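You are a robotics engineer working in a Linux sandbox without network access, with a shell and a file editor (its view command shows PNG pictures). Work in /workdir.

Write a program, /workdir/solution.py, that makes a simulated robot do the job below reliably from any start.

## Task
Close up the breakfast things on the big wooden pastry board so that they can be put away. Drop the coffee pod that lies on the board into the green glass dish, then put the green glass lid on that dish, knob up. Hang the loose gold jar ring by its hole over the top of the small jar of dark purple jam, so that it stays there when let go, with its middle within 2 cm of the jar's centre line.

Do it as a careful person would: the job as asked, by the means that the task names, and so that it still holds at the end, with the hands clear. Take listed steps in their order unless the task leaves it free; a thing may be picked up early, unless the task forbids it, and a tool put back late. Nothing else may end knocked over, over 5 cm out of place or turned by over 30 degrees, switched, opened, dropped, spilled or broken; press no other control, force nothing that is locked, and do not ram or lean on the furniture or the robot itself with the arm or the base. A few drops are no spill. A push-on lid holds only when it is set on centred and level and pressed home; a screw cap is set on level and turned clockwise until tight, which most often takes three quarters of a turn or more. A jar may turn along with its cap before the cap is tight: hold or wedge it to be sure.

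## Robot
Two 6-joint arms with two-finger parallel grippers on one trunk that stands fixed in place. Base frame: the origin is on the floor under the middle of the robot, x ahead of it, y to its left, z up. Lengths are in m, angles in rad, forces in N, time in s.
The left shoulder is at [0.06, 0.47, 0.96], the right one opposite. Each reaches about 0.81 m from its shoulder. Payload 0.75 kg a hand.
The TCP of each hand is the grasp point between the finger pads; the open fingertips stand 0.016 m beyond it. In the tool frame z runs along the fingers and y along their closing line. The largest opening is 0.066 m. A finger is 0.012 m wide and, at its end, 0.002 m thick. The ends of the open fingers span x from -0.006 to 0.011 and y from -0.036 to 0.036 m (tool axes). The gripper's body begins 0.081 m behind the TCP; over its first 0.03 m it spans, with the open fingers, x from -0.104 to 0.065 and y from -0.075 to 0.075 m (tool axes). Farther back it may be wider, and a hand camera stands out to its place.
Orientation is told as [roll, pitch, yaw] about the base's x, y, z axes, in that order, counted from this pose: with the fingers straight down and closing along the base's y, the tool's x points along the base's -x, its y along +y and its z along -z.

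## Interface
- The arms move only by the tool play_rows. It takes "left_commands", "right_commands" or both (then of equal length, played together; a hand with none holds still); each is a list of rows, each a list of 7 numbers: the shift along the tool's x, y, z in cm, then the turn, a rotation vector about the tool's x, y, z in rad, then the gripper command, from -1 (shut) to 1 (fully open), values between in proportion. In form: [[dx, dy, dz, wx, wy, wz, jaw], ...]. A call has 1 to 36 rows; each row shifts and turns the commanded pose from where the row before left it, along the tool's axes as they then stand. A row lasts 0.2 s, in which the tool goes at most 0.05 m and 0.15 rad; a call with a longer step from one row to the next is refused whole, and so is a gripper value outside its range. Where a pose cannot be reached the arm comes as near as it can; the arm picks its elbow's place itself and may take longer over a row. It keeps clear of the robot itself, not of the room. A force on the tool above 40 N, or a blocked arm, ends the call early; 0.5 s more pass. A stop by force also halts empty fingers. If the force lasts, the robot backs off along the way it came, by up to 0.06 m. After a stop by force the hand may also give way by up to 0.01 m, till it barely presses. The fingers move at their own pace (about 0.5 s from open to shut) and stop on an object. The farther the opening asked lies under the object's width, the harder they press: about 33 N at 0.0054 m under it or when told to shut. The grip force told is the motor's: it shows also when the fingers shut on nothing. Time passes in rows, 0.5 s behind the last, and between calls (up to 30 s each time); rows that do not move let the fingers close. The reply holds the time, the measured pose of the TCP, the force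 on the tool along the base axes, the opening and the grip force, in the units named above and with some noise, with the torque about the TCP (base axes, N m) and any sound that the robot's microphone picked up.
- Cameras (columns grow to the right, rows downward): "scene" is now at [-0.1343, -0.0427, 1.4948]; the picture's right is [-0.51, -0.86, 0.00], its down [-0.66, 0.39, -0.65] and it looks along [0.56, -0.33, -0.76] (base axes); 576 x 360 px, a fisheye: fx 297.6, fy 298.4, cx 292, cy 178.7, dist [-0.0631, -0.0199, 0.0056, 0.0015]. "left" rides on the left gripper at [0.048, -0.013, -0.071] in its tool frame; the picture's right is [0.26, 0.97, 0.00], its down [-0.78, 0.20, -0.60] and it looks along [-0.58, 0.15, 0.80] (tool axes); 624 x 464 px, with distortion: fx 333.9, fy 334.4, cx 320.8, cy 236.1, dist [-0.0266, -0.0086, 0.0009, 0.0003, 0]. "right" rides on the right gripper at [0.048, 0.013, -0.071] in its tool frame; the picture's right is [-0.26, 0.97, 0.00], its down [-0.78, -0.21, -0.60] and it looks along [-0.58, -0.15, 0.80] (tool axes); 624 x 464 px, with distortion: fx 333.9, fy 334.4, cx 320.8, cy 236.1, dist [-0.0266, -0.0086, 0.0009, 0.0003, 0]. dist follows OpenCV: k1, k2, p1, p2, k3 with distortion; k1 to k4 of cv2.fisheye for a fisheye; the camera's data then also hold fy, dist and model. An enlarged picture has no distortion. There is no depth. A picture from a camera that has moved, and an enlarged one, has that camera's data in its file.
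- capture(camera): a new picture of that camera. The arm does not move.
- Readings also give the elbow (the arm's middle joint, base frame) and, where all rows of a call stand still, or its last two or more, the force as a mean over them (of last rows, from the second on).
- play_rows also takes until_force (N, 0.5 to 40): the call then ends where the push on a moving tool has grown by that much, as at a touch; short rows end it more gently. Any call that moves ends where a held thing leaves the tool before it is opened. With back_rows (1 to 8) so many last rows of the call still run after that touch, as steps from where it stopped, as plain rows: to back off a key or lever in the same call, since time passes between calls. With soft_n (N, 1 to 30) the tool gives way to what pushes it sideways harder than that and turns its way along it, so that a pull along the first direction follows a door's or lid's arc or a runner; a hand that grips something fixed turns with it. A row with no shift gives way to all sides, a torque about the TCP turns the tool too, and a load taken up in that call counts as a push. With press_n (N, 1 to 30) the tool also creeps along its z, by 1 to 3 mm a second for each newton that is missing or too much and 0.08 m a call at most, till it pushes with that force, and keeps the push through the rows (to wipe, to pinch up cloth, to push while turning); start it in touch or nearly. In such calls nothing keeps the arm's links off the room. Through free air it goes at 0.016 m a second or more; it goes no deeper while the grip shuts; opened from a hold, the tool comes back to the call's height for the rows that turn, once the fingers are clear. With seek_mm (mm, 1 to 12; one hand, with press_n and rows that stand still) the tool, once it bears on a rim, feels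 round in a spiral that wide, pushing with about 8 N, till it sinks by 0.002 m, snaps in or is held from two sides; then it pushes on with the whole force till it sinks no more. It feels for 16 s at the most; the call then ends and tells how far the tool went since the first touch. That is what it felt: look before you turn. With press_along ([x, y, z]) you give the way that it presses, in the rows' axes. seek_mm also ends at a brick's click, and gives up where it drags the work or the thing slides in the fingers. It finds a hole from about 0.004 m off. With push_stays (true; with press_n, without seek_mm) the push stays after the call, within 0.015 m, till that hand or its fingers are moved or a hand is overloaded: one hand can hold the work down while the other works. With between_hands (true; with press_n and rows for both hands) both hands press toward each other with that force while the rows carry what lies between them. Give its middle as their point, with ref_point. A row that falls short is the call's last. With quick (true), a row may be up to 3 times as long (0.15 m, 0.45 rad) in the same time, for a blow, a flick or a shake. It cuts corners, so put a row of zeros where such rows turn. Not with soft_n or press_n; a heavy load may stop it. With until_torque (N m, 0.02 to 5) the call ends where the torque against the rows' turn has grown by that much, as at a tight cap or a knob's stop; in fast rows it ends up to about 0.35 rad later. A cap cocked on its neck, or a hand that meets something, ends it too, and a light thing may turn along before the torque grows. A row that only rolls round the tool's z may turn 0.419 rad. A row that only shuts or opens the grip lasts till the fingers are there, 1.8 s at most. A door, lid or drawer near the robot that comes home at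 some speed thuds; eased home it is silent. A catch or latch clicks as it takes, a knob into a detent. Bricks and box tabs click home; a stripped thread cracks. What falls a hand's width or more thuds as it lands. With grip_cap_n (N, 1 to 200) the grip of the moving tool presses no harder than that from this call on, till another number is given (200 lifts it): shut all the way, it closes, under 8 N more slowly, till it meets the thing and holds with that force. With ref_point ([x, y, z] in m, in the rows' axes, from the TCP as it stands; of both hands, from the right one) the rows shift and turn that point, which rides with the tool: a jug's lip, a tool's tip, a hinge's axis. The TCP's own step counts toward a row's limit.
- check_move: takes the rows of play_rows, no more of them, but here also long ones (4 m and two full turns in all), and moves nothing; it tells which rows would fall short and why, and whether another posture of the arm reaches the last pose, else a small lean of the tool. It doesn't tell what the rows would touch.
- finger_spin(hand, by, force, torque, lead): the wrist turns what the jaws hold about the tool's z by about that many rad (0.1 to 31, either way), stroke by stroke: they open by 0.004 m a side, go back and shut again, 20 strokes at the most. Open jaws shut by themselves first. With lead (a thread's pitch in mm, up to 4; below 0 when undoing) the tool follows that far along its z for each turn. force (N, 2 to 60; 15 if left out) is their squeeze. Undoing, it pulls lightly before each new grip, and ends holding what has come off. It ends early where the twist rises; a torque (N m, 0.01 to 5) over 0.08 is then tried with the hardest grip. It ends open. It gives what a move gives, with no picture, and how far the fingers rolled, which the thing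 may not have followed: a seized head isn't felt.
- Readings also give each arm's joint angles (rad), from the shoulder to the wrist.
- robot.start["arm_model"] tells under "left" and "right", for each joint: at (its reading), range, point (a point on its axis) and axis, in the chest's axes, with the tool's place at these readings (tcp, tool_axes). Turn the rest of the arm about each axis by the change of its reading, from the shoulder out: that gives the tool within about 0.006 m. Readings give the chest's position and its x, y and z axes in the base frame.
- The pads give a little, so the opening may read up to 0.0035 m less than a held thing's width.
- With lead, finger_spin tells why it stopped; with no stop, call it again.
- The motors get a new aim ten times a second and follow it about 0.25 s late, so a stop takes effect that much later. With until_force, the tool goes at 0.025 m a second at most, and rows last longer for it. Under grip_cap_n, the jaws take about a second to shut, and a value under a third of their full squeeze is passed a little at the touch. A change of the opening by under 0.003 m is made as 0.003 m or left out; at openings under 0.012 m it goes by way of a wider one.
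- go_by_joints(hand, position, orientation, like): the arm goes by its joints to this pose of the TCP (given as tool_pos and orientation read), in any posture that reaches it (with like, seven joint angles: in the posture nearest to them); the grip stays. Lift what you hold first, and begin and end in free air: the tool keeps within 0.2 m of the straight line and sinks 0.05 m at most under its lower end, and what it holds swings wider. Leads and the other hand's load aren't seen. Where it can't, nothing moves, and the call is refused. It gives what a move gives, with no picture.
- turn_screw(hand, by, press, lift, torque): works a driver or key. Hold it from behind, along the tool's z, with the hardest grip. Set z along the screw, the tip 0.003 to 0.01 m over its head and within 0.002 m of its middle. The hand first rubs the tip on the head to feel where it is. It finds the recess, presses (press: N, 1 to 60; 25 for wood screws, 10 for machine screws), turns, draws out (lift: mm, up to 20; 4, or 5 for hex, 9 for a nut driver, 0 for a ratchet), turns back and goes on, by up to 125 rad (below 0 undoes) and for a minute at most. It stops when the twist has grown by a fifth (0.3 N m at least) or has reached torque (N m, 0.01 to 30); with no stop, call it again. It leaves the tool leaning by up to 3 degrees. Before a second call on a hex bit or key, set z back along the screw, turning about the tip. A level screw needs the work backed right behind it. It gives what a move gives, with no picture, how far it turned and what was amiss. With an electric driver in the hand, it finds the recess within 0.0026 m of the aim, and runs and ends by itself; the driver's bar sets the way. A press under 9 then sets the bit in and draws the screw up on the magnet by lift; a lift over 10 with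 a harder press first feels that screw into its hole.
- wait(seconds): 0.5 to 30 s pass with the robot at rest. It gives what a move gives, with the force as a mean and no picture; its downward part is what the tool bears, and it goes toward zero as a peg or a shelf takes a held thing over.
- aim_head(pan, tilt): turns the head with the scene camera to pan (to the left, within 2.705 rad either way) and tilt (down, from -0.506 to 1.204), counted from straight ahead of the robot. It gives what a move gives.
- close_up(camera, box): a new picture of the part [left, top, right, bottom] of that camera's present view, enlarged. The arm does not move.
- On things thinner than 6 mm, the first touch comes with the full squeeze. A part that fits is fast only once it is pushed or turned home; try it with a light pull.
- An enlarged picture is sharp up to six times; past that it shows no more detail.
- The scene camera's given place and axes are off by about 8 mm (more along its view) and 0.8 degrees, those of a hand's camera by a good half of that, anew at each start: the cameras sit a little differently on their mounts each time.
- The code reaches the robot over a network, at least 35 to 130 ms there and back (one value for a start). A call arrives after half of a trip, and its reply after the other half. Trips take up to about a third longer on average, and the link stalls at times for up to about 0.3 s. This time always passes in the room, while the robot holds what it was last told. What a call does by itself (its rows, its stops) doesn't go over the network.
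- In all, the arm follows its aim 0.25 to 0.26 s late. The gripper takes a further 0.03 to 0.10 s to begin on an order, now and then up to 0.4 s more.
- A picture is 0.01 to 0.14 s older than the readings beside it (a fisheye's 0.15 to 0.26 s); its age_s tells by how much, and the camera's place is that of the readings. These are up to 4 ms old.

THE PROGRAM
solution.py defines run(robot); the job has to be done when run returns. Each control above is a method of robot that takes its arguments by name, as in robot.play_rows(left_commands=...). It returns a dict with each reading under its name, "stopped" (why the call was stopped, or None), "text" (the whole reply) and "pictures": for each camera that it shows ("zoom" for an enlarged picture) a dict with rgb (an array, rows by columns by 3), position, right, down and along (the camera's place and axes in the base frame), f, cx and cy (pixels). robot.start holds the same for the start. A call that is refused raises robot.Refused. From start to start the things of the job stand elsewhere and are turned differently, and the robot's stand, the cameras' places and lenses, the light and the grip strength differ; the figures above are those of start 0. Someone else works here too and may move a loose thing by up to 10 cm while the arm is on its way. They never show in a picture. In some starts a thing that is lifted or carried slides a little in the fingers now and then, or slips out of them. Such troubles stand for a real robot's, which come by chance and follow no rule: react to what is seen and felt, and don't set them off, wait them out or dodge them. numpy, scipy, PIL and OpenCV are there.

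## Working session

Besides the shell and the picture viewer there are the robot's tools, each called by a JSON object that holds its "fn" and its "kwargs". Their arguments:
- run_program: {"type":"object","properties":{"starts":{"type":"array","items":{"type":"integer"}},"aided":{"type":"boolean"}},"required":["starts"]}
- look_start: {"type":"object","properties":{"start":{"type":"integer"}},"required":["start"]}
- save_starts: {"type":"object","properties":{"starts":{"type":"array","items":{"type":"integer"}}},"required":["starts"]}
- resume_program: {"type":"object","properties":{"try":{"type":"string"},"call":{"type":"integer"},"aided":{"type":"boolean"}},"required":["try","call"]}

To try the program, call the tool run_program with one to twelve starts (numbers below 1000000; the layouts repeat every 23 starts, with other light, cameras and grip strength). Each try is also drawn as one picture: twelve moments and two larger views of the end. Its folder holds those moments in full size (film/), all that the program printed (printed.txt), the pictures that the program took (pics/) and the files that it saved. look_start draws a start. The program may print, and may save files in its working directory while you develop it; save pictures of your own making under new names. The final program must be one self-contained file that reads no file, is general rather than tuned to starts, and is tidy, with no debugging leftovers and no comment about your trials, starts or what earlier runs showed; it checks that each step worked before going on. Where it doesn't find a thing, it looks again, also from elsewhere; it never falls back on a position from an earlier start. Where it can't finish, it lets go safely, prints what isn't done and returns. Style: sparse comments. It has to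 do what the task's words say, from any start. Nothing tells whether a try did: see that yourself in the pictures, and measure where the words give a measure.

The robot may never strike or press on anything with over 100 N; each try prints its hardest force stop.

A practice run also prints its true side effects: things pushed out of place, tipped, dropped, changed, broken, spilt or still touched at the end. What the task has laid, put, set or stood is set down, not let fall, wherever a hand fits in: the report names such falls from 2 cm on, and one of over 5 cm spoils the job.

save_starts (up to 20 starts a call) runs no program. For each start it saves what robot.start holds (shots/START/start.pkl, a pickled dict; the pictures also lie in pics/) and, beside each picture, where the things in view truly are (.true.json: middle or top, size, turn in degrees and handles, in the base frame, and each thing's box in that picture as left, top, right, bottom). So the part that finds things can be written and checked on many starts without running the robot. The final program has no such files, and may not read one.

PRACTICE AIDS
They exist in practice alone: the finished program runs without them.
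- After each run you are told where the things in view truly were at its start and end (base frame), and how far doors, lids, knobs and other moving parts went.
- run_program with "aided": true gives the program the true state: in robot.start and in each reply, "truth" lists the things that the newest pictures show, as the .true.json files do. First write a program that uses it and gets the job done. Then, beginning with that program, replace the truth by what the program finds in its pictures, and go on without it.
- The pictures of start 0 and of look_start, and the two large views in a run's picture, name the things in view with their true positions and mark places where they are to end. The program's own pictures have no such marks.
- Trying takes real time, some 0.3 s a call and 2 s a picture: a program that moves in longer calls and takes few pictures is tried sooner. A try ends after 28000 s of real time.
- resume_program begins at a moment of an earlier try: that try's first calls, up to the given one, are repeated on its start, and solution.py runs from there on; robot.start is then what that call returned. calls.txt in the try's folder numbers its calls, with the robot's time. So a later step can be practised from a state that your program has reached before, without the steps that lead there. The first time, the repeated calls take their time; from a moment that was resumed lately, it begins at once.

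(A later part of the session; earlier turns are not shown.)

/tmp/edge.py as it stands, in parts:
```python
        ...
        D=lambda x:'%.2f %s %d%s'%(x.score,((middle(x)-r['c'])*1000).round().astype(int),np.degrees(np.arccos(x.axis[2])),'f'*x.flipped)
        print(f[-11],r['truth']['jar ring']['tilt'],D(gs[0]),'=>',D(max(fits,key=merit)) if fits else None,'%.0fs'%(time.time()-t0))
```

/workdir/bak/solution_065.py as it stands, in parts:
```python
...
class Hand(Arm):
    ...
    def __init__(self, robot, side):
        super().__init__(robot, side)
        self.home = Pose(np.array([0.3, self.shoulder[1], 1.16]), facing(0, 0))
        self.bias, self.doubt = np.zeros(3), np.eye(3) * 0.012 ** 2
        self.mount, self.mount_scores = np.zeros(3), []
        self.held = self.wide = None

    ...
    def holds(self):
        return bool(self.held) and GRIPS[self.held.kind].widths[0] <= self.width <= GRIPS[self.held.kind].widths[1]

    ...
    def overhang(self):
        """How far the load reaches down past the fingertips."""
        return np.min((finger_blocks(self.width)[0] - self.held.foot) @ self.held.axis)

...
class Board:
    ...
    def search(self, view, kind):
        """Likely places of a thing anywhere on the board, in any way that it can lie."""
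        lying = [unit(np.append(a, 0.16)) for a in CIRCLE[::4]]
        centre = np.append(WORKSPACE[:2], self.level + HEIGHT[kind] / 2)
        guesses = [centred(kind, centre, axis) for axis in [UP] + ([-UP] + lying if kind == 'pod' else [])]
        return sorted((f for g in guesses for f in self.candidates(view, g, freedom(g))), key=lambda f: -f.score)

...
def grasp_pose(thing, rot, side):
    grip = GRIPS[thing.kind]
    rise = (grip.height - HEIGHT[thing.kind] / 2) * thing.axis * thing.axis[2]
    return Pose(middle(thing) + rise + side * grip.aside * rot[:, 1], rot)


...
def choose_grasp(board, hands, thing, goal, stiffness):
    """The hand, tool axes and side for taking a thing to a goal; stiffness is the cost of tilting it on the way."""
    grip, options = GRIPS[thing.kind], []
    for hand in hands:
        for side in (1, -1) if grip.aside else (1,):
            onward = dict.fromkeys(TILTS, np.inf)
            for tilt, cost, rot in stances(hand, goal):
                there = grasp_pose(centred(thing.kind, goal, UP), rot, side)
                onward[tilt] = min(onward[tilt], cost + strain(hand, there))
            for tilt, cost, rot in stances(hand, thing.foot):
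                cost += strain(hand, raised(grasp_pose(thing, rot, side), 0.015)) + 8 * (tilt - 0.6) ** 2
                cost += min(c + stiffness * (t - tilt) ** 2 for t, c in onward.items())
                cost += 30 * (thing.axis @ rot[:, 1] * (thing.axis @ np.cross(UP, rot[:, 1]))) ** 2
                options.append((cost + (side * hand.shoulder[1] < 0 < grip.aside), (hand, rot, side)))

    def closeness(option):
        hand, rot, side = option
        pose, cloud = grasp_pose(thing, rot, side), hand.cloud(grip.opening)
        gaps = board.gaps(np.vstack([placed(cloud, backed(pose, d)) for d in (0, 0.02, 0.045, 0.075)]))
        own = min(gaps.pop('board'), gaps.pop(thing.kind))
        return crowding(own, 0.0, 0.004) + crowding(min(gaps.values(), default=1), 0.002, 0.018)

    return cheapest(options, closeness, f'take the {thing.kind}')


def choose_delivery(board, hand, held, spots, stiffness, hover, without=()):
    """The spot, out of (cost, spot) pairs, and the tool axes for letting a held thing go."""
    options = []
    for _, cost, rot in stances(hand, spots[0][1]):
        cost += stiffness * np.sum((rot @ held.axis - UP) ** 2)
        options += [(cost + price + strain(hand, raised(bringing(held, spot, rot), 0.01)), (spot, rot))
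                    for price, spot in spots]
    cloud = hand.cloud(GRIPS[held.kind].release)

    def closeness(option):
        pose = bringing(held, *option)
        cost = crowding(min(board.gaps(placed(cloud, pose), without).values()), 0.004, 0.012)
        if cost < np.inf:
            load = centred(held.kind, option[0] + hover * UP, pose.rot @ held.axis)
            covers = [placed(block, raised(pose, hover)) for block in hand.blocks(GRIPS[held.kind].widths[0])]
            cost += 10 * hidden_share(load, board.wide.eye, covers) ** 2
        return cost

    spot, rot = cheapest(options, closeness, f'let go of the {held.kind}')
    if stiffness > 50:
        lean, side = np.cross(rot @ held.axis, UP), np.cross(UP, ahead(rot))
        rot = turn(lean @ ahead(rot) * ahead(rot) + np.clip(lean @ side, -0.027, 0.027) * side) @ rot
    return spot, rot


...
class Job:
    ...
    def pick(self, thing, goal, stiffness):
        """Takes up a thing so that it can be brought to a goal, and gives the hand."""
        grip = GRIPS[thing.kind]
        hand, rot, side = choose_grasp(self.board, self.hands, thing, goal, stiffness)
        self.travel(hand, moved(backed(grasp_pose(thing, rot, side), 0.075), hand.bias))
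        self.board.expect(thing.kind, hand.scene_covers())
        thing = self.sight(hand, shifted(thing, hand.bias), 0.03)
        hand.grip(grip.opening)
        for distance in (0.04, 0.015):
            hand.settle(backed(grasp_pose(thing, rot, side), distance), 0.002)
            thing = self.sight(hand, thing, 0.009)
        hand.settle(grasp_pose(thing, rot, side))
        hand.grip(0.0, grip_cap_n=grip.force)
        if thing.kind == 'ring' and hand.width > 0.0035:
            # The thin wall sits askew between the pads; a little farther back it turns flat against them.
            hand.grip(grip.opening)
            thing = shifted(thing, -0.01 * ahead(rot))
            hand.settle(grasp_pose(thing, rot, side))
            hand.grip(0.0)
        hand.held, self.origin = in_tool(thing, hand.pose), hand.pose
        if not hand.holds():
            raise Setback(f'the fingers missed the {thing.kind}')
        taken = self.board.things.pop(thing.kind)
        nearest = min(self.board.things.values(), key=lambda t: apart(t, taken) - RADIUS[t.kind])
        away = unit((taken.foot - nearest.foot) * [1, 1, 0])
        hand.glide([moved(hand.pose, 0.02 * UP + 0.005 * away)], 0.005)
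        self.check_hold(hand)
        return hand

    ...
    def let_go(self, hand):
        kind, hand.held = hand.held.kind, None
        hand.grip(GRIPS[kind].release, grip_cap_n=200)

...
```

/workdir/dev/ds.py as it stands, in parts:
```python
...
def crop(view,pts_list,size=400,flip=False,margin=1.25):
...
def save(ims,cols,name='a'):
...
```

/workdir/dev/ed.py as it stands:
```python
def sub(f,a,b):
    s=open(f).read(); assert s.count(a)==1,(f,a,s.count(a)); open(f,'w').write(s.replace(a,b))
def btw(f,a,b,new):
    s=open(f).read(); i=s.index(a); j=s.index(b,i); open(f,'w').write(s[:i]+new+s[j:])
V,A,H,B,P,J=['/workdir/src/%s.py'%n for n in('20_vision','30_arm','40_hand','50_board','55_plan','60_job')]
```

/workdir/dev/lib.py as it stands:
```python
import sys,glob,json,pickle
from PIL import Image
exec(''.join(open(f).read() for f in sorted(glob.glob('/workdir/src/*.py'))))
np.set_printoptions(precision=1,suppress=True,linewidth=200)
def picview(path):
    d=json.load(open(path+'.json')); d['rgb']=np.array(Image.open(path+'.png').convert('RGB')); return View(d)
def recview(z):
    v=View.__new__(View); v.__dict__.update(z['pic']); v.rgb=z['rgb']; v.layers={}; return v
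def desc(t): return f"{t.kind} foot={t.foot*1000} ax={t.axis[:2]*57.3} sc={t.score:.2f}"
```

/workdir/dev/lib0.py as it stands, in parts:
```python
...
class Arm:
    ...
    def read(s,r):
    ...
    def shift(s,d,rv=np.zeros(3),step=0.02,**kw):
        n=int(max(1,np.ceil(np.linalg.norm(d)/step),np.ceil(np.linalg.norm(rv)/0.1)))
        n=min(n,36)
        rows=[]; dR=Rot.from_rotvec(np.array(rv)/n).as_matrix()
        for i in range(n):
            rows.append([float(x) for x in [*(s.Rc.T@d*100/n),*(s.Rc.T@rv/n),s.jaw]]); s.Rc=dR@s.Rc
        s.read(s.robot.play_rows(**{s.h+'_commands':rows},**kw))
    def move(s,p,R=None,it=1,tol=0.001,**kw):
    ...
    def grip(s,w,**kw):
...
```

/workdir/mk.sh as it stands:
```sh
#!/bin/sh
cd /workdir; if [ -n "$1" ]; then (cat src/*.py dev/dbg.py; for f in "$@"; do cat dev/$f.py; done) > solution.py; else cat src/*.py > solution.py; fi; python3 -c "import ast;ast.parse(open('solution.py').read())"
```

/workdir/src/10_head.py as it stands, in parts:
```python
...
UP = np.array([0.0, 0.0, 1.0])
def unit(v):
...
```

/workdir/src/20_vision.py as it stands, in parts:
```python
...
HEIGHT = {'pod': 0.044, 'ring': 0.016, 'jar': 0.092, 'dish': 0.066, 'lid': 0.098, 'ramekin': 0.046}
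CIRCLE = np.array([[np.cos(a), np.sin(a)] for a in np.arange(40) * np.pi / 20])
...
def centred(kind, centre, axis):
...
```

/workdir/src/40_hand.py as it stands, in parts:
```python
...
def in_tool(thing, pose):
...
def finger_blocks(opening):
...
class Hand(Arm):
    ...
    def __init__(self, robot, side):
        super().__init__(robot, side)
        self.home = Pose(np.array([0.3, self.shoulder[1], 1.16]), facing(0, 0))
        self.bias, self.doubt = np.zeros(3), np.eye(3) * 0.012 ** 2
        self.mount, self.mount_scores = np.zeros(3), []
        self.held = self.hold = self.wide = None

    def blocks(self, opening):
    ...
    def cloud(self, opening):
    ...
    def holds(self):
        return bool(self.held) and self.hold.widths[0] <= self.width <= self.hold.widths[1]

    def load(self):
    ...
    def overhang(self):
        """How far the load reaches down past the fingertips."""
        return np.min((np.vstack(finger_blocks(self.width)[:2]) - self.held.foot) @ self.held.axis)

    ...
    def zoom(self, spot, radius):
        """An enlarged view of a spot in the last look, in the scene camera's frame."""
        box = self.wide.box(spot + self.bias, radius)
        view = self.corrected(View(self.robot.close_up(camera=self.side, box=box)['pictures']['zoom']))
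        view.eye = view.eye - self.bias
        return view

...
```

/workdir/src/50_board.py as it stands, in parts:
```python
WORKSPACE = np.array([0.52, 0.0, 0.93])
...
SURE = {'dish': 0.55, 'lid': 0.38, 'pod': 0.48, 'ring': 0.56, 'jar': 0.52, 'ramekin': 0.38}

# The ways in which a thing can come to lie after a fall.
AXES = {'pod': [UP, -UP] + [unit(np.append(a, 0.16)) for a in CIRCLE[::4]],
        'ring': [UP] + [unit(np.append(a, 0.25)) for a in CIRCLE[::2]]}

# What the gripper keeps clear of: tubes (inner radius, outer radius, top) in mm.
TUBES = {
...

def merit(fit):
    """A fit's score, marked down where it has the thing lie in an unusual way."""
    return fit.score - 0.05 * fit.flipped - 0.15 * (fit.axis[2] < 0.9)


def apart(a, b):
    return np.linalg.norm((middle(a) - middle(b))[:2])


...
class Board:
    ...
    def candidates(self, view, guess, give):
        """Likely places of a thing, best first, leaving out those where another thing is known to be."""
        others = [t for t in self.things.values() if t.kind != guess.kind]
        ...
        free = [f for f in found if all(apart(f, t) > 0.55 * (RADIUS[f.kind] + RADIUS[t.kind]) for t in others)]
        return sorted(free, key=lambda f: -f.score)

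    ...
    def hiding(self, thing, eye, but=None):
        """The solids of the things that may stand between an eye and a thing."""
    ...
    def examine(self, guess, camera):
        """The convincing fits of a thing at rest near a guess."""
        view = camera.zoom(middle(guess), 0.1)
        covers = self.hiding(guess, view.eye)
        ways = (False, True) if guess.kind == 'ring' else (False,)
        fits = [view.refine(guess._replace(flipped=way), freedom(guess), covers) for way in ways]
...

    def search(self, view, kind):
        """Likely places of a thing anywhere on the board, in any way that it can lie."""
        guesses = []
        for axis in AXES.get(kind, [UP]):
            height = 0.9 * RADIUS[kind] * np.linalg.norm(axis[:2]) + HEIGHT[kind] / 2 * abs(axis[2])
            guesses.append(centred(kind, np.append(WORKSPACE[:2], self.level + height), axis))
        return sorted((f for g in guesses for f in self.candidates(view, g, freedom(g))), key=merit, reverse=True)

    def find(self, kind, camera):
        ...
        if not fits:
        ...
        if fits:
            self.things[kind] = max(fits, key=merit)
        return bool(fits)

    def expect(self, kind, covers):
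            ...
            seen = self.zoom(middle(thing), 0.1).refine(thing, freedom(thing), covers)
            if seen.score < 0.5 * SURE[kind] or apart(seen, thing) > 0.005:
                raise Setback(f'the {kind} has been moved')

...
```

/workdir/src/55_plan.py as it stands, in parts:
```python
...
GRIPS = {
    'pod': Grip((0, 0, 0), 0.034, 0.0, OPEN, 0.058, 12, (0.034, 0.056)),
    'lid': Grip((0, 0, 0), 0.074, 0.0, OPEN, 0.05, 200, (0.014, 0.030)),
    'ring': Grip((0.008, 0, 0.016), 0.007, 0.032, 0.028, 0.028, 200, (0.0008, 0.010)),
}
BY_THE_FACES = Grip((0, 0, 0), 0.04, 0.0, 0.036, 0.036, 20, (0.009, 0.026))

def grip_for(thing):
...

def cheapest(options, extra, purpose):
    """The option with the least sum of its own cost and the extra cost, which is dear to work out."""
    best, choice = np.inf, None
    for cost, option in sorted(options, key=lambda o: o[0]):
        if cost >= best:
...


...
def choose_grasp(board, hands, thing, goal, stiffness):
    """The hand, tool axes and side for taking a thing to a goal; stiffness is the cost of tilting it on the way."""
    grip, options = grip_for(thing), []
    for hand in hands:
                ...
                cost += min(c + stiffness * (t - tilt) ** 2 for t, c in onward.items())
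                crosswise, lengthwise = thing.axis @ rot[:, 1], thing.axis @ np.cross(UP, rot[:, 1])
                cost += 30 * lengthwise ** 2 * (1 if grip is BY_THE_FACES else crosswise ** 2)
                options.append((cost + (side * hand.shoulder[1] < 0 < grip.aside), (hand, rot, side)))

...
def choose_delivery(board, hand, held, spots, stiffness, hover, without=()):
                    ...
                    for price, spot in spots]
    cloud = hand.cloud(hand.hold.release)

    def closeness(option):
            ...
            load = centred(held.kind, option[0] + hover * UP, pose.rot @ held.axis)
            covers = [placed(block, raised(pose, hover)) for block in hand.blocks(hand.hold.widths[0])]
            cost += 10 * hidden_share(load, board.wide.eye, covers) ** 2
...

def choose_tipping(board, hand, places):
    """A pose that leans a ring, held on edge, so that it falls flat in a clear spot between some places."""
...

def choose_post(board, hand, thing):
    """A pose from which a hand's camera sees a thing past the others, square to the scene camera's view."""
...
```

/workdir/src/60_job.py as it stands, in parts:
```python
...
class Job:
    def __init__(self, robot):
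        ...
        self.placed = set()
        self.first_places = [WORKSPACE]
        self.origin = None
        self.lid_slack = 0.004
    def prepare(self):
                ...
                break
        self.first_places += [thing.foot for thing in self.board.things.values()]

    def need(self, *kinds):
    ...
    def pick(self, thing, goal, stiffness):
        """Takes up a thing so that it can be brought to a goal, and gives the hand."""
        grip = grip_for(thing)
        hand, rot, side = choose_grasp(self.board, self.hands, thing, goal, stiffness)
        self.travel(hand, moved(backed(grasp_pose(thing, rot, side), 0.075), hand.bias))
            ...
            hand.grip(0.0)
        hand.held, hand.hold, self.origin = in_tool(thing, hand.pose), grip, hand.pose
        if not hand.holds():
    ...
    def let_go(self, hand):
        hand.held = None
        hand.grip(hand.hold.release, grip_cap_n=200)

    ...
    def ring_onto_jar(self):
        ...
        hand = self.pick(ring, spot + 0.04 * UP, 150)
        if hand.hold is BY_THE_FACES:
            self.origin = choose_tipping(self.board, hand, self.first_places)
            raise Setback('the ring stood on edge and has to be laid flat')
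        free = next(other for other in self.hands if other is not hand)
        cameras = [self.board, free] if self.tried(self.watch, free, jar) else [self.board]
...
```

```bash
cd /workdir; cp -r src bak/src_onedge; python3 - <<'E'
exec(open('/workdir/dev/ed.py').read())
btw(P,"BY_THE_FACES = Grip","\n\ndef cheapest","")
btw(P,"    grip = grip_for(thing)\n    if grip is","    rise =","    grip = GRIPS[thing.kind]\n")
sub(P,"grip, options = grip_for(thing), []","grip, options = GRIPS[thing.kind], []")
sub(P,"""                crosswise, lengthwise = thing.axis @ rot[:, 1], thing.axis @ np.cross(UP, rot[:, 1])
                cost += 30 * lengthwise ** 2 * (1 if grip is BY_THE_FACES else crosswise ** 2)
""","""                cost += 30 * (thing.axis @ rot[:, 1] * (thing.axis @ np.cross(UP, rot[:, 1]))) ** 2
""")
sub(P,"hand.cloud(hand.hold.release)","hand.cloud(GRIPS[held.kind].release)")
sub(P,"hand.blocks(hand.hold.widths[0])","hand.blocks(GRIPS[held.kind].widths[0])")
btw(P,"def choose_tipping","def choose_post","")
sub(H,"self.held = self.hold = self.wide = None","self.held = self.wide = None")
sub(H,"self.hold.widths[0] <= self.width <= self.hold.widths[1]","GRIPS[self.held.kind].widths[0] <= self.width <= GRIPS[self.held.kind].widths[1]")
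sub(H,"(np.vstack(finger_blocks(self.width)[:2]) - self.held.foot)","(finger_blocks(self.width)[0] - self.held.foot)")
sub(J,"        grip = grip_for(thing)\n","        grip = GRIPS[thing.kind]\n")
sub(J,"hand.held, hand.hold, self.origin = in_tool(thing, hand.pose), grip, hand.pose","hand.held, self.origin = in_tool(thing, hand.pose), hand.pose")
sub(J,"""        hand.held = None
        hand.grip(hand.hold.release, grip_cap_n=200)""","""        kind, hand.held = hand.held.kind, None
        hand.grip(GRIPS[kind].release, grip_cap_n=200)""")
btw(J,"        if hand.hold is BY_THE_FACES","        free = next(other","")
sub(J,"        self.first_places = [WORKSPACE]\n","")
sub(J,"        self.first_places += [thing.foot for thing in self.board.things.values()]\n","")
btw(B,"# The ways in which a thing can come","# What the gripper keeps","")
btw(B,"        guesses = []\n        for axis in AXES","        return sorted((f for g","""        lying = [unit(np.append(a, 0.16)) for a in CIRCLE[::4]]
        centre = np.append(WORKSPACE[:2], self.level + HEIGHT[kind] / 2)
        guesses = [centred(kind, centre, axis) for axis in [UP] + ([-UP] + lying if kind == 'pod' else [])]
""")
sub(B,"key=merit, reverse=True)","key=lambda f: -f.score)")
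btw(B,"def merit(fit)","def apart","")
sub(B,"max(fits, key=merit)","max(fits, key=lambda fit: fit.score - 0.05 * fit.flipped)")
sub(B,"""        covers = self.hiding(guess, view.eye)
        ways""","""        covers = [cover + 0.1 * (cover - cover.mean(0)) for cover in self.hiding(guess, view.eye)]
        ways""")
sub(B,"seen.score < 0.5 * SURE[kind] or","seen.score < 0.33 or")
E
grep -n "BY_THE\|grip_for\|\.hold\b\|AXES\|merit" src/*.py; sed -i 's/max(fits,key=merit)/max(fits,key=lambda f:f.score-0.05*f.flipped)/' /tmp/edge.py; python3 /tmp/edge.py; ./mk.sh t_full; ls runs/067_start16/pics | grep png | sed -n 48,66p | tr '\n' ' '
```

```text
1 61 0.16 [132  56 -25] 0 => None 0s
2 90 0.19 [106  48 -23] 0 => None 1s
3 0 0.39 [-5 -1  0] 0 => 0.66 [-3 -1  0] 0 1s
4 0 0.46 [-3  2  0] 0 => 0.63 [-4  2  0] 0 1s
4 0 0.43 [1 2 0] 0 => 0.79 [-1  2  0] 0 1s
4 0 0.13 [ 51 112   0] 0 => None 0s
5 90 0.15 [109  63 -23] 0 => None 0s
6 69 0.20 [ 93  78 -24] 0 => None 1s
7 0 0.47 [0 0 0] 0 => 0.79 [-1  0  0] 0 1s
7 90 0.16 [ 79  71 -24] 0 => None 0s
8 90 0.20 [148  32 -26] 0 => None 1s
9 0 0.49 [ 2 -1  0] 0 => 0.85 [ 2 -1  0] 0 1s
9 0 0.46 [ 0 -1  0] 0 => 0.78 [0 0 0] 0 1s
9 180 0.43 [-1  1  0] 0 => 0.83 [-2  1  0] 0f 1s
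109_zoom.png 110_zoom.png 111_zoom.png 115_zoom.png 116_left.png 122_left.png 124_left.png 129_left.png 134_right.png 135_zoom.png 136_zoom.png 137_zoom.png 145_left.png 146_zoom.png 147_zoom.png 162_zoom.png 163_zoom.png 164_zoom.png 165_zoom.png 
```

{"fn": "run_program", "kwargs": {"starts": [8,14,15,12,19,17,0,10], "aided": true}}

```text
start 8: the program ran to its end; ended at 201 s after 171 calls; force stops 0; side effects: none; picture: runs/068_start8/film.png
truly, at the start (base frame, m): coffee pod middle [0.457, 0.235, 0.956], turned 0.0 degrees; candy dish middle [0.477, 0.015, 0.967], turned 0.0 degrees; candy dish lid middle [0.477, -0.135, 0.983], turned 0.0 degrees; jar ring middle [0.459, 0.14, 0.942], turned 0.0 degrees; preserve jar middle [0.552, 0.13, 0.98], turned 0.0 degrees; ramekin middle [0.547, 0.245, 0.957], turned 0.0 degrees
truly, at the end (base frame, m): candy dish middle [0.477, 0.015, 0.967], turned 0.0 degrees; candy dish lid middle [0.477, 0.015, 1.049], turned 19.0 degrees; jar ring middle [0.554, 0.13, 1.004], turned -22.0 degrees; preserve jar middle [0.552, 0.131, 0.98], turned 0.0 degrees; ramekin middle [0.547, 0.245, 0.957], turned 0.0 degrees
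truly, parts that move: island top drawer slides from 0 (shut) to 410 (open) mm: 0 at the start, 0 to 0 on the way, 0 at the end
SB 64 the lid has been moved
o5.9 o6.4 -1,-1,10|1 e 1,0,9.4|1  0,-2,-4|0 e 1,2,-5.2|2  [-6.2 -4.2] w1.4 el1.23
END [ 2. -1. 24.] 0 | [-0. -0. 25.] 0 0.83
Done.

start 14: the program ran to its end; ended at 216 s after 190 calls; force stops 0; side effects: none; picture: runs/068_start14/film.png
truly, at the start (base frame, m): coffee pod middle [0.495, 0.185, 0.956], turned 0.0 degrees; candy dish middle [0.515, -0.035, 0.967], turned 0.0 degrees; candy dish lid middle [0.515, -0.185, 0.983], turned 0.0 degrees; jar ring middle [0.497, 0.09, 0.942], turned 0.0 degrees; preserve jar middle [0.59, 0.08, 0.98], turned 0.0 degrees; ramekin middle [0.585, 0.195, 0.957], turned 0.0 degrees
truly, at the end (base frame, m): candy dish middle [0.515, -0.035, 0.967], turned 0.0 degrees; candy dish lid middle [0.512, -0.033, 1.049], turned 38.0 degrees; jar ring middle [0.585, 0.076, 1.004], turned -27.0 degrees; preserve jar middle [0.583, 0.076, 0.98], turned -1.0 degrees; ramekin middle [0.585, 0.195, 0.957], turned 0.0 degrees
truly, parts that move: island top drawer slides from 0 (shut) to 410 (open) mm: 0 at the start, 0 to 0 on the way, 0 at the end
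o7.0 o6.6 -2,-2,14|1 e -1,-0,12.6|1  0,-1,-7|1 e -0,2,-7.5|3  [-9. -6.] w1.5 el1.19
END [ 2.  0. 24.] 0 | [ 0.  0. 24.] 1 0.79
Done.

start 15: the program ran to its end; ended at 432 s after 415 calls; force stops 0; side effects: ramekin was pushed out of place; candy dish was pushed out of place; picture: runs/068_start15/film.png
truly, at the start (base frame, m): coffee pod middle [0.503, 0.135, 0.956], turned 0.0 degrees; candy dish middle [0.523, -0.085, 0.967], turned 0.0 degrees; candy dish lid middle [0.523, -0.235, 0.983], turned 0.0 degrees; jar ring middle [0.505, 0.04, 0.942], turned 0.0 degrees; preserve jar middle [0.598, 0.03, 0.98], turned 0.0 degrees
truly, at the end (base frame, m): coffee pod middle [0.53, -0.021, 0.964], turned -25.0 degrees; candy dish middle [0.549, -0.033, 0.979], turned -30.0 degrees; candy dish lid middle [0.578, 0.127, 0.992], turned 41.0 degrees; jar ring middle [0.506, 0.083, 0.942], turned 5.0 degrees; preserve jar middle [0.642, -0.046, 0.98], turned 2.0 degrees
truly, parts that move: island top drawer slides from 0 (shut) to 410 (open) mm: 0 at the start, 0 to 0 on the way, 0 at the end; island second drawer slides from 0 (shut) to 410 (open) mm: 0 at the start, 0 to 0 on the way, 0 at the end
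o8.9 SB 126 the jar cannot be seen from the side
o9.1 SB 134 the jar has been moved
END [-135.   85.  -38.] 0 | None
SB 177 the ring is not where it was
END [-146.  111.  -38.] 0 | None
o7.5 SB 226 there is no room to let go of the ring
END [-148.  107.  -38.] 0 | None
o11.1 SB 277 there is no room to let go of the ring
END [-134.  120.  -38.] 0 | None
o5.4 SB 332 there is no room to let go of the ring
END [-138.  127.  -38.] 0 | None
o5.7 SB 396 there is no room to let go of the ring
END [-136.  129.  -38.] 0 | None
Not done: ring onto jar

start 12: the program ran to its end; ended at 441 s after 325 calls; force stops 0; side effects: none; picture: runs/068_start12/film.png
truly, at the start (base frame, m): coffee pod middle [0.555, 0.226, 0.956], turned 0.0 degrees; candy dish middle [0.575, 0.006, 0.967], turned 0.0 degrees; candy dish lid middle [0.575, -0.144, 0.983], turned 0.0 degrees; jar ring middle [0.557, 0.131, 0.942], turned 0.0 degrees; preserve jar middle [0.65, 0.121, 0.98], turned 0.0 degrees
truly, at the end (base frame, m): candy dish middle [0.575, 0.006, 0.967], turned 0.0 degrees; candy dish lid middle [0.57, 0.011, 1.049], turned -1.0 degrees; jar ring middle [0.656, 0.114, 1.004], turned -24.0 degrees; preserve jar middle [0.654, 0.115, 0.98], turned 0.0 degrees
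truly, parts that move: island top drawer slides from 0 (shut) to 410 (open) mm: 0 at the start, 0 to 0 on the way, 0 at the end
SB 67 the lid has been moved
o7.4 o10.2 0,-1,11|1 e 1,-0,10.4|0  -2,1,0|1 e 1,-0,-0.2|2  [-1.1  0.7] w1.7 el0.87
o10.0 0,-1,14|2 e 1,-1,13.5|2  1,-1,7|1 e 1,-2,5.3|2  [4.3 6.2] w1.7 el0.81
o10.2 0,0,15|4 e -0,-0,14.6|2  0,3,3|6 e 1,-2,1.6|4  [-0.4  3.6] w1.7 el0.85
o9.7 0,0,16|8 e -1,-0,14.2|6  3,-2,11|5 e 1,-2,10.1|5  [ 7.3 12.8] w1.7 el0.79
o9.8 SB 231 the ring does not go over the jar
END [-90.   8. -38.] 0 | None
o7.1 o7.9 -2,-4,15|1 e -1,-1,14.3|1  0,-2,-5|1 e -1,0,-8.5|6  [-11.9  -5.1] w1.7 el0.98
END [ 2. -1. 24.] 0 | [ 0. -0. 24.] 2 0.84
Done.

start 19: the program ran to its end; ended at 189 s after 166 calls; force stops 0; side effects: none; picture: runs/068_start19/film.png
truly, at the start (base frame, m): coffee pod middle [0.555, 0.159, 0.956], turned 0.0 degrees; candy dish middle [0.575, -0.061, 0.967], turned 0.0 degrees; candy dish lid middle [0.575, -0.211, 0.983], turned 0.0 degrees; jar ring middle [0.557, 0.064, 0.942], turned 0.0 degrees; preserve jar middle [0.65, 0.054, 0.98], turned 0.0 degrees
truly, at the end (base frame, m): candy dish middle [0.575, -0.061, 0.967], turned 0.0 degrees; candy dish lid middle [0.572, -0.062, 1.049], turned 12.0 degrees; jar ring middle [0.651, 0.056, 1.004], turned -14.0 degrees; preserve jar middle [0.649, 0.057, 0.98], turned 2.0 degrees
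truly, parts that move: island top drawer slides from 0 (shut) to 410 (open) mm: 0 at the start, 0 to 0 on the way, 0 at the end
o9.2 o9.1 2,0,10|0 e 2,1,9.9|1  0,-3,-6|1 e 1,2,-6.7|2  [-7.6 -5.8] w1.6 el0.81
END [ 2. -1. 24.] 0 | [ 0. -1. 24.] 1 0.80
Done.

start 17: the program ran to its end; ended at 466 s after 346 calls; force stops 0; side effects: none; picture: runs/068_start17/film.png
truly, at the start (base frame, m): coffee pod middle [0.464, 0.135, 0.956], turned 0.0 degrees; candy dish middle [0.484, -0.085, 0.967], turned 0.0 degrees; candy dish lid middle [0.484, -0.235, 0.983], turned 0.0 degrees; jar ring middle [0.466, 0.04, 0.942], turned 0.0 degrees; preserve jar middle [0.559, 0.03, 0.98], turned 0.0 degrees
truly, at the end (base frame, m): candy dish middle [0.484, -0.085, 0.967], turned 0.0 degrees; candy dish lid middle [0.48, -0.085, 1.049], turned 42.0 degrees; jar ring middle [0.56, 0.034, 1.004], turned -30.0 degrees; preserve jar middle [0.558, 0.034, 0.98], turned 10.0 degrees
truly, parts that move: island top drawer slides from 0 (shut) to 410 (open) mm: 0 at the start, 0 to 0 on the way, 0 at the end
SB 83 the right arm was stopped: stopped in row 6 (right hand): the held thing left the tool; the commanded pose is 
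o8.1 o8.9 -2,-4,12|2 e -2,-2,9.7|1  5,-6,0|4 e 1,2,-1.8|1  [-2.5 -1.2] w1.6 el1.03
o6.6 0,-2,16|2 e -0,1,14.2|1  -1,-7,3|4 e 1,-5,2.0|3  [0.5 3.5] w1.6 el1.19
o6.6 -1,-5,14|3 e 0,-2,11.9|0  0,-2,1|3 e 1,-3,0.6|2  [-0.7  1.9] w1.6 el1.12
o6.7 0,-5,12|2 e 1,-2,10.0|0  -2,-5,1|2 e 0,-3,0.5|2  [-0.7  1.6] w1.6 el1.15
o6.1 SB 253 the ring does not go over the jar
END [-98.   8. -38.] 0 | None
o5.2 o7.3 0,-2,12|3 e 1,0,11.3|1  0,-2,-7|2 e 2,2,-5.7|1  [-6.3 -5.2] w1.6 el1.15
END [ 2.  0. 24.] 0 | [-0.  1. 24.] 1 0.82
Done.

start 0: the program ran to its end; ended at 278 s after 196 calls; force stops 0; side effects: none; picture: runs/068_start0/film.png
truly, at the start (base frame, m): coffee pod middle [0.485, 0.135, 0.956], turned 0.0 degrees; candy dish middle [0.505, -0.085, 0.967], turned 0.0 degrees; candy dish lid middle [0.505, -0.235, 0.983], turned 0.0 degrees; jar ring middle [0.487, 0.04, 0.942], turned 0.0 degrees; preserve jar middle [0.58, 0.03, 0.98], turned 0.0 degrees
truly, at the end (base frame, m): candy dish middle [0.505, -0.085, 0.967], turned 0.0 degrees; candy dish lid middle [0.504, -0.082, 1.049], turned 31.0 degrees; jar ring middle [0.589, 0.025, 1.004], turned -31.0 degrees; preserve jar middle [0.587, 0.027, 0.98], turned -12.0 degrees
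truly, parts that move: island top drawer slides from 0 (shut) to 410 (open) mm: 0 at the start, 0 to 0 on the way, 0 at the end
o8.4 o8.1 -1,-2,11|1 e -0,1,9.7|1  -4,0,1|4 e 1,-2,-0.1|2  [-1.1  0.8] w1.4 el1.06
o8.6 0,-1,12|1 e -0,1,11.8|2  -2,1,-3|9 e 3,-1,-3.0|7  [-6.6  0.6] w1.4 el1.06
o10.0 0,-1,12|4 e 0,1,11.7|3  1,-3,-6|4 e 2,1,-6.3|2  [-7.3 -5.2] w1.4 el0.92
END [ 2. -2. 24.] 0 | [-0. -1. 24.] 1 0.79
Done.

start 10: the program ran to its end; ended at 178 s after 152 calls; force stops 0; side effects: none; picture: runs/068_start10/film.png
truly, at the start (base frame, m): coffee pod middle [0.4, 0.135, 0.956], turned 0.0 degrees; candy dish middle [0.42, -0.085, 0.967], turned 0.0 degrees; candy dish lid middle [0.42, -0.235, 0.983], turned 0.0 degrees; jar ring middle [0.402, 0.04, 0.942], turned 0.0 degrees; preserve jar middle [0.495, 0.03, 0.98], turned 0.0 degrees; ramekin middle [0.49, 0.145, 0.957], turned 0.0 degrees
truly, at the end (base frame, m): candy dish middle [0.42, -0.085, 0.967], turned 0.0 degrees; candy dish lid middle [0.419, -0.082, 1.049], turned 34.0 degrees; jar ring middle [0.492, 0.025, 1.004], turned 19.0 degrees; preserve jar middle [0.49, 0.024, 0.98], turned -6.0 degrees; ramekin middle [0.49, 0.145, 0.957], turned 0.0 degrees
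truly, parts that move: island top drawer slides from 0 (shut) to 410 (open) mm: 0 at the start, 0 to 0 on the way, 0 at the end
o7.3 o6.9 1,-1,13|0 e 1,-0,13.3|0  0,0,-6|0 e 2,1,-5.3|2  [-6.2 -4.4] w1.6 el1.15
END [ 2.  1. 24.] 0 | [ 0. -0. 24.] 0 0.81
Done.
```

```bash
cd /workdir; grep -n "PICK ring" runs/068_start15/log.txt | head -3; awk '/PICK ring/{n++} n==1||n==2' runs/068_start15/log.txt | cut -c1-170 | head -30; sed -n 120,178p runs/068_start15/calls.txt | sed 's/play_rows/P/;s/close_up/z/;s/ s / /' | tr '\n' ';'; python3 - <<'E'
from PIL import Image
m=Image.open('/workdir/runs/068_start15/film.png'); m.crop((0,0,1280,400)).save('/tmp/m.png')
E
```

```text
34:PICK ring 103
65:PICK ring 165
70:PICK ring 195
PICK ring 103
   expect 69 ring mid=[495.   38.2 937.4] ax=[0.1 0.1] sc=0.70 err=[-10.   -1.8  -4.6] ttilt=0 [-0.  -0.1  0. ]
    18 hand  ring mid=[514.   51.7 940.4] ax=[ 0.3 -0. ] sc=0.80 err=[ 9.  11.7 -1.6] ttilt=0 d [0.1 8.3 6.2]
    19 hand  ring mid=[513.   50.8 940.3] ax=[ 0. -0.] sc=0.82 err=[ 8.  10.8 -1.7] ttilt=0 d [-1.2 -0.8 -0.3]
    20 hand  ring mid=[513.3  49.5 940.1] ax=[0.1 0.1] sc=0.85 err=[ 8.3  9.5 -1.9] ttilt=0 d [ 0.2 -1.2 -0.2]
     glide 120 [ 0.7 -0.  -2.5] dj [-35. -16. 151.  30.] lead [-47.2  -8.5 -27.3  -3.6] L [ -5.3 -45.4   1.  -10.9] el 1.60
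    21 hand  ring mid=[508.2  57.7 957.5] ax=[-2.7  2.4] sc=0.70 err=[ 7.2  9.7 -3.5] ttilt=0 d [ 4.4 -1.   0.1]
  w left [ 54.5 -24.4] 0.0015 held [ 11.4 -30.9  12.4] bias [18.3 12.   2.8] lean [ 1.8 -2.2  0. ]
    22 scene jar mid=[589.7  29.8 976. ] ax=[0.1 0.9] sc=0.30 err=[-45.3  72.8  -4. ] ttilt=0 d [-0.1  0.9  0.6]
Setback: the jar cannot be seen from the side
      F 127 left [-26.6, 16.7, -11.1] [0.6171, 0.0755, 1.0822] [-0.044, -0.918, -0.642] [0.592, 0.642, 0.0, 0.799, 0.12, 0.789, -0.117]
     glide 127 [ 2.6  1.4 -2.1] dj [ 255. -801.  932.  433.] lead [-13.2  -1.1   9.9  -5.5] L [-10.8 -55.3   1.   -4.1] el 0.80
     glide 128 [ 0.8  1.9 -2.8] dj [-3.  2. 18. 12.] lead [-61.8  11.3   9.2 -19.1] L [-10.8 -59.8   8.2  -4.1] el 0.80
      F 129 left [30.2, -19.3, 8.9] [0.6127, 0.0737, 1.0881] [-0.047, -0.928, -0.663] [0.592, 0.625, 0.0, 0.815, 0.15, 0.784, -0.15]
     glide 129 [-1.8 -0.4  3.8] dj [-14.  14.  12. -17.] lead [-51.7   4.4   4.  -13.2] L [-10.8 -54.    5.5  -4.1] el 0.81
     glide 130 [1.1 2.7 1.3] dj [  3.  -2. -26.   0.] lead [ -7.   -5.8   5.4 -13.6] L [ -8.1 -54.2   5.5  -5.2] el 0.81
     glide 131 [ 1.3  1.  -0.5] dj [ 7. -5. 14.  0.] lead [-10.4  -2.4  14.1 -13.9] L [ -9.7 -54.3   5.5  -3.3] el 0.81
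    23 hand  ring mid=[ 598.3   49.4 1066.3] ax=[-2.1  1.3] sc=0.69 err=[ 1.3  5.4 -3.7] ttilt=2 d [-0.5 -0.1 -0.3]
    24 scene ring mid=[ 584.8   38.7 1063.7] ax=[-2.3 -2.8] sc=0.54 err=[-12.2  -5.3  -6.3] ttilt=2 d [4.8 1.3 0.2]
   expect 88 jar mid=[594.9  29.2 975.4] ax=[0.4 0.1] sc=0.04 err=[-40.1  72.2  -4.6] ttilt=0 [5.  0.3 0. ]
Setback: the jar has been moved
     glide 135 [-0.6 -5.2  0.4] dj [-309.  627. -681. -259.] lead [-52.   14.4  -5.3  -6.5] L [ -9.7 -49.9  11.7  -3.3] el 1.44
     glide 136 [-2.1  0.8 -1.7] dj [  70.  174. -340. -185.] lead [-4.9 -2.8 11.9  2. ] L [ -6.3 -49.4   1.6  -3.3] el 1.61
     glide 137 [-0.7  0.6 -2.2] dj [ 18.   0. -30.  -1.] lead [-7.5 -5.3 -5.4 -2.2] L [ -7.2 -49.7   1.6  -4.7] el 1.61
     glide 138 [-0.2  1.6 -2.2] dj [-2.  0. -2.  1.] lead [-50.1  -8.8  -2.7  -4.2] L [ -7.2 -49.9   1.6  -7.6] el 1.61
     glide 139 [ 0.1  1.2 -0.8] dj [-2. -2.  9.  0.] lead [-49.9  -7.6 -15.1  -5.7] L [ -7.2 -50.    1.6  -7.6] el 1.61
     glide 140 [0.7 0.6 3.4] dj [ -3.   0. -29.  -3.] lead [-44.7  -8.6   1.8  -3.3] L [ -7.2 -49.9   1.6  -7.6] el 1.61
     glide 141 [-0.9 -0.5  2. ] dj [ 0.  0. 34. -2.] lead [ -2.3  -7.6 -13.2  -0.3] L [ -3.7 -49.9   1.6  -7.6] el 1.61
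     glide 142 [-0.2 -1.   3.1] dj [ 15.  11. -87. -12.] lead [ 0.1  3.7 -2.9 -4.1] L [ -3.7 -50.    1.6  -7.6] el 1.62
LETGO 143 ring ring [ 55. -25.] [-135.   85.  -38.] 1 0.0015
120 109.7 P;121 109.8 capture;122 114.5 P;123 115.4 P;124 115.5 capture;125 115.7 z;126 115.8 z;127 118.5 P;128 119.4 P;129 120.4 P;130 121.3 P;131 122.3 P;132 122.3 capture;133 122.5 z;134 122.6 z;135 124.6 P;136 127.2 P;137 128.1 P;138 129.1 P;139 130.1 P;140 131.1 P;141 132.1 P;142 133.8 P;143 133.9 z;144 134.9 P;145 137.2 P;146 142.2 P;147 143.0 go_by_joints;148 144.3 P;149 146.7 P;150 150.9 P;151 151.7 go_by_joints;152 152.4 P;153 152.4 z;154 152.5 z;155 152.7 z;156 152.8 z;157 152.8 z;158 153.4 z;159 153.5 z;160 153.6 z;161 153.7 z;162 153.8 z;163 154.2 z;164 154.3 z;165 154.3 z;166 160.2 P;167 161.1 P;168 162.1 P;169 163.1 P;170 164.0 P;171 164.1 capture;172 165.4 P;173 167.0 P;174 168.4 P;175 169.5 P;176 170.5 P;177 170.5 capture;178 173.1 P;
```

View /tmp/m.png

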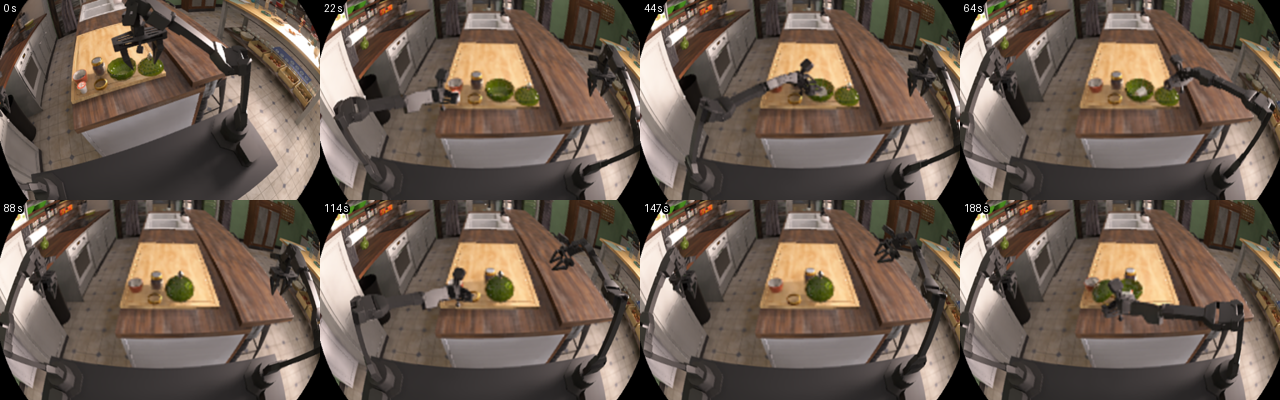

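```bash
cd /workdir; sed -n 65,78p runs/068_start15/log.txt | cut -c1-190; python3 - <<'E'
from PIL import Image
import glob,json
fs=sorted(f for f in glob.glob('runs/068_start15/pics/*_right.png') if 170<int(f.split('/')[-1][:3])<235)
n=int(fs[1].split('/')[-1][:3]); z=sorted(f for f in glob.glob('runs/068_start15/pics/*_zoom.png') if int(f.split('/')[-1][:3])>n)
W=Image.new('RGB',(1300,300)); x=0
for f,w in ((fs[0],400),(fs[1],400),(z[0],250),(z[4],250)):
    W.paste(Image.open(f).convert('RGB').resize((w,300)),(x,0)); x+=w; d=json.load(open(f[:-4]+'.json')); print(f[-14:],d['position'],d['along'])
W.save('/tmp/m.png')
E
```

```text
PICK ring 165
    25 hand  ring mid=[496.4  42.4 938.5] ax=[1.4 0.9] sc=0.85 err=[-3.6  0.4 -3.5] ttilt=0 d [-36.4   9.7   8.9]
    26 hand  ring mid=[494.9  54.  947.2] ax=[0. 0.] sc=0.34 err=[-11.1 -28.    5.2] ttilt=0 d [-2.6 10.9  7.8]
Setback: the ring is not where it was
END [-146.  111.  -38.] 0 | None
PICK ring 195
   expect 36 ring mid=[479.8  64.7 937.4] ax=[0.1 0. ] sc=0.47 err=[-10.2  -2.3  -4.6] ttilt=0 [-0.5 -0.6 -0. ]
    27 hand  ring mid=[488.   69.6 942.4] ax=[-0.5 -0.4] sc=0.81 err=[-2.   2.6  0.4] ttilt=0 d [-0.9  1.6  3.4]
    28 hand  ring mid=[487.5  68.7 942.1] ax=[ 0.  -0.1] sc=0.80 err=[-2.5  1.7  0.1] ttilt=0 d [-0.  -0.5  0.3]
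    29 hand  ring mid=[488.8  67.7 941.9] ax=[-0. -0.] sc=0.83 err=[-1.2  0.7 -0.1] ttilt=0 d [ 1.2 -1.  -0.2]
     glide 219 [ 1.4 -0.4  0.3] dj [ -4. -61.  83.  54.] lead [-53.7 -18.1   2.4   4.1] L [  4.  -53.2  -4.5 -19. ] el 1.12
    30 hand  ring mid=[486.2  68.3 965.8] ax=[-6.1  2.7] sc=0.74 err=[-0.8  1.3 -0.2] ttilt=6 d [5.1 2.4 3.4]
  w right [58.2 38.2] 0.006 held [  7.  -34.7  11.3] bias [7.8 2.7 4.5] lean [-0.8 -0.5 -0. ]
    31 scene jar mid=[629.9 -51.6 974.7] ax=[ 0.6 -0.1] sc=0.57 err=[-7.1 -7.6 -5.3] ttilt=0 d [ 1.1 -6.9 -0.7]
/194_right.png [0.3786, 0.0181, 0.981] [0.9699, 0.2319, 0.0741]
/201_right.png [0.3707, 0.0391, 0.9732] [0.9712, 0.2342, 0.0439]
s/207_zoom.png [-0.1165, -0.0001, 1.5047] [0.7312, -0.0002, -0.6822]
s/211_zoom.png [-0.1165, -0.0001, 1.5047] [0.7312, -0.0002, -0.6822]
```

View /tmp/m.png

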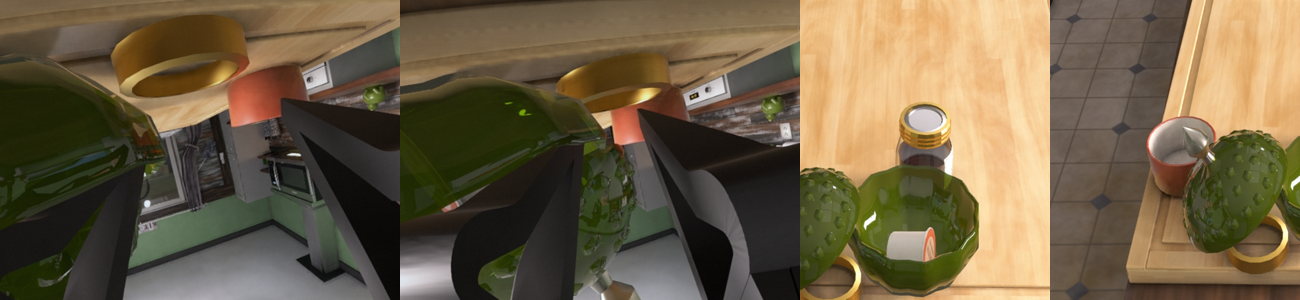

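```bash
cd /workdir; cat mk.sh; wc -l src/*; cat dev/ed.py
```

```text
#!/bin/sh
cd /workdir; if [ -n "$1" ]; then (cat src/*.py dev/dbg.py; for f in "$@"; do cat dev/$f.py; done) > solution.py; else cat src/*.py > solution.py; fi; python3 -c "import ast;ast.parse(open('solution.py').read())"
   32 src/10_head.py
  239 src/20_vision.py
  153 src/30_arm.py
  122 src/40_hand.py
  176 src/50_board.py
  145 src/55_plan.py
  300 src/60_job.py
 1167 total
def sub(f,a,b):
    s=open(f).read(); assert s.count(a)==1,(f,a,s.count(a)); open(f,'w').write(s.replace(a,b))
def btw(f,a,b,new):
    s=open(f).read(); i=s.index(a); j=s.index(b,i); open(f,'w').write(s[:i]+new+s[j:])
V,A,H,B,P,J=['/workdir/src/%s.py'%n for n in('20_vision','30_arm','40_hand','50_board','55_plan','60_job')]
```

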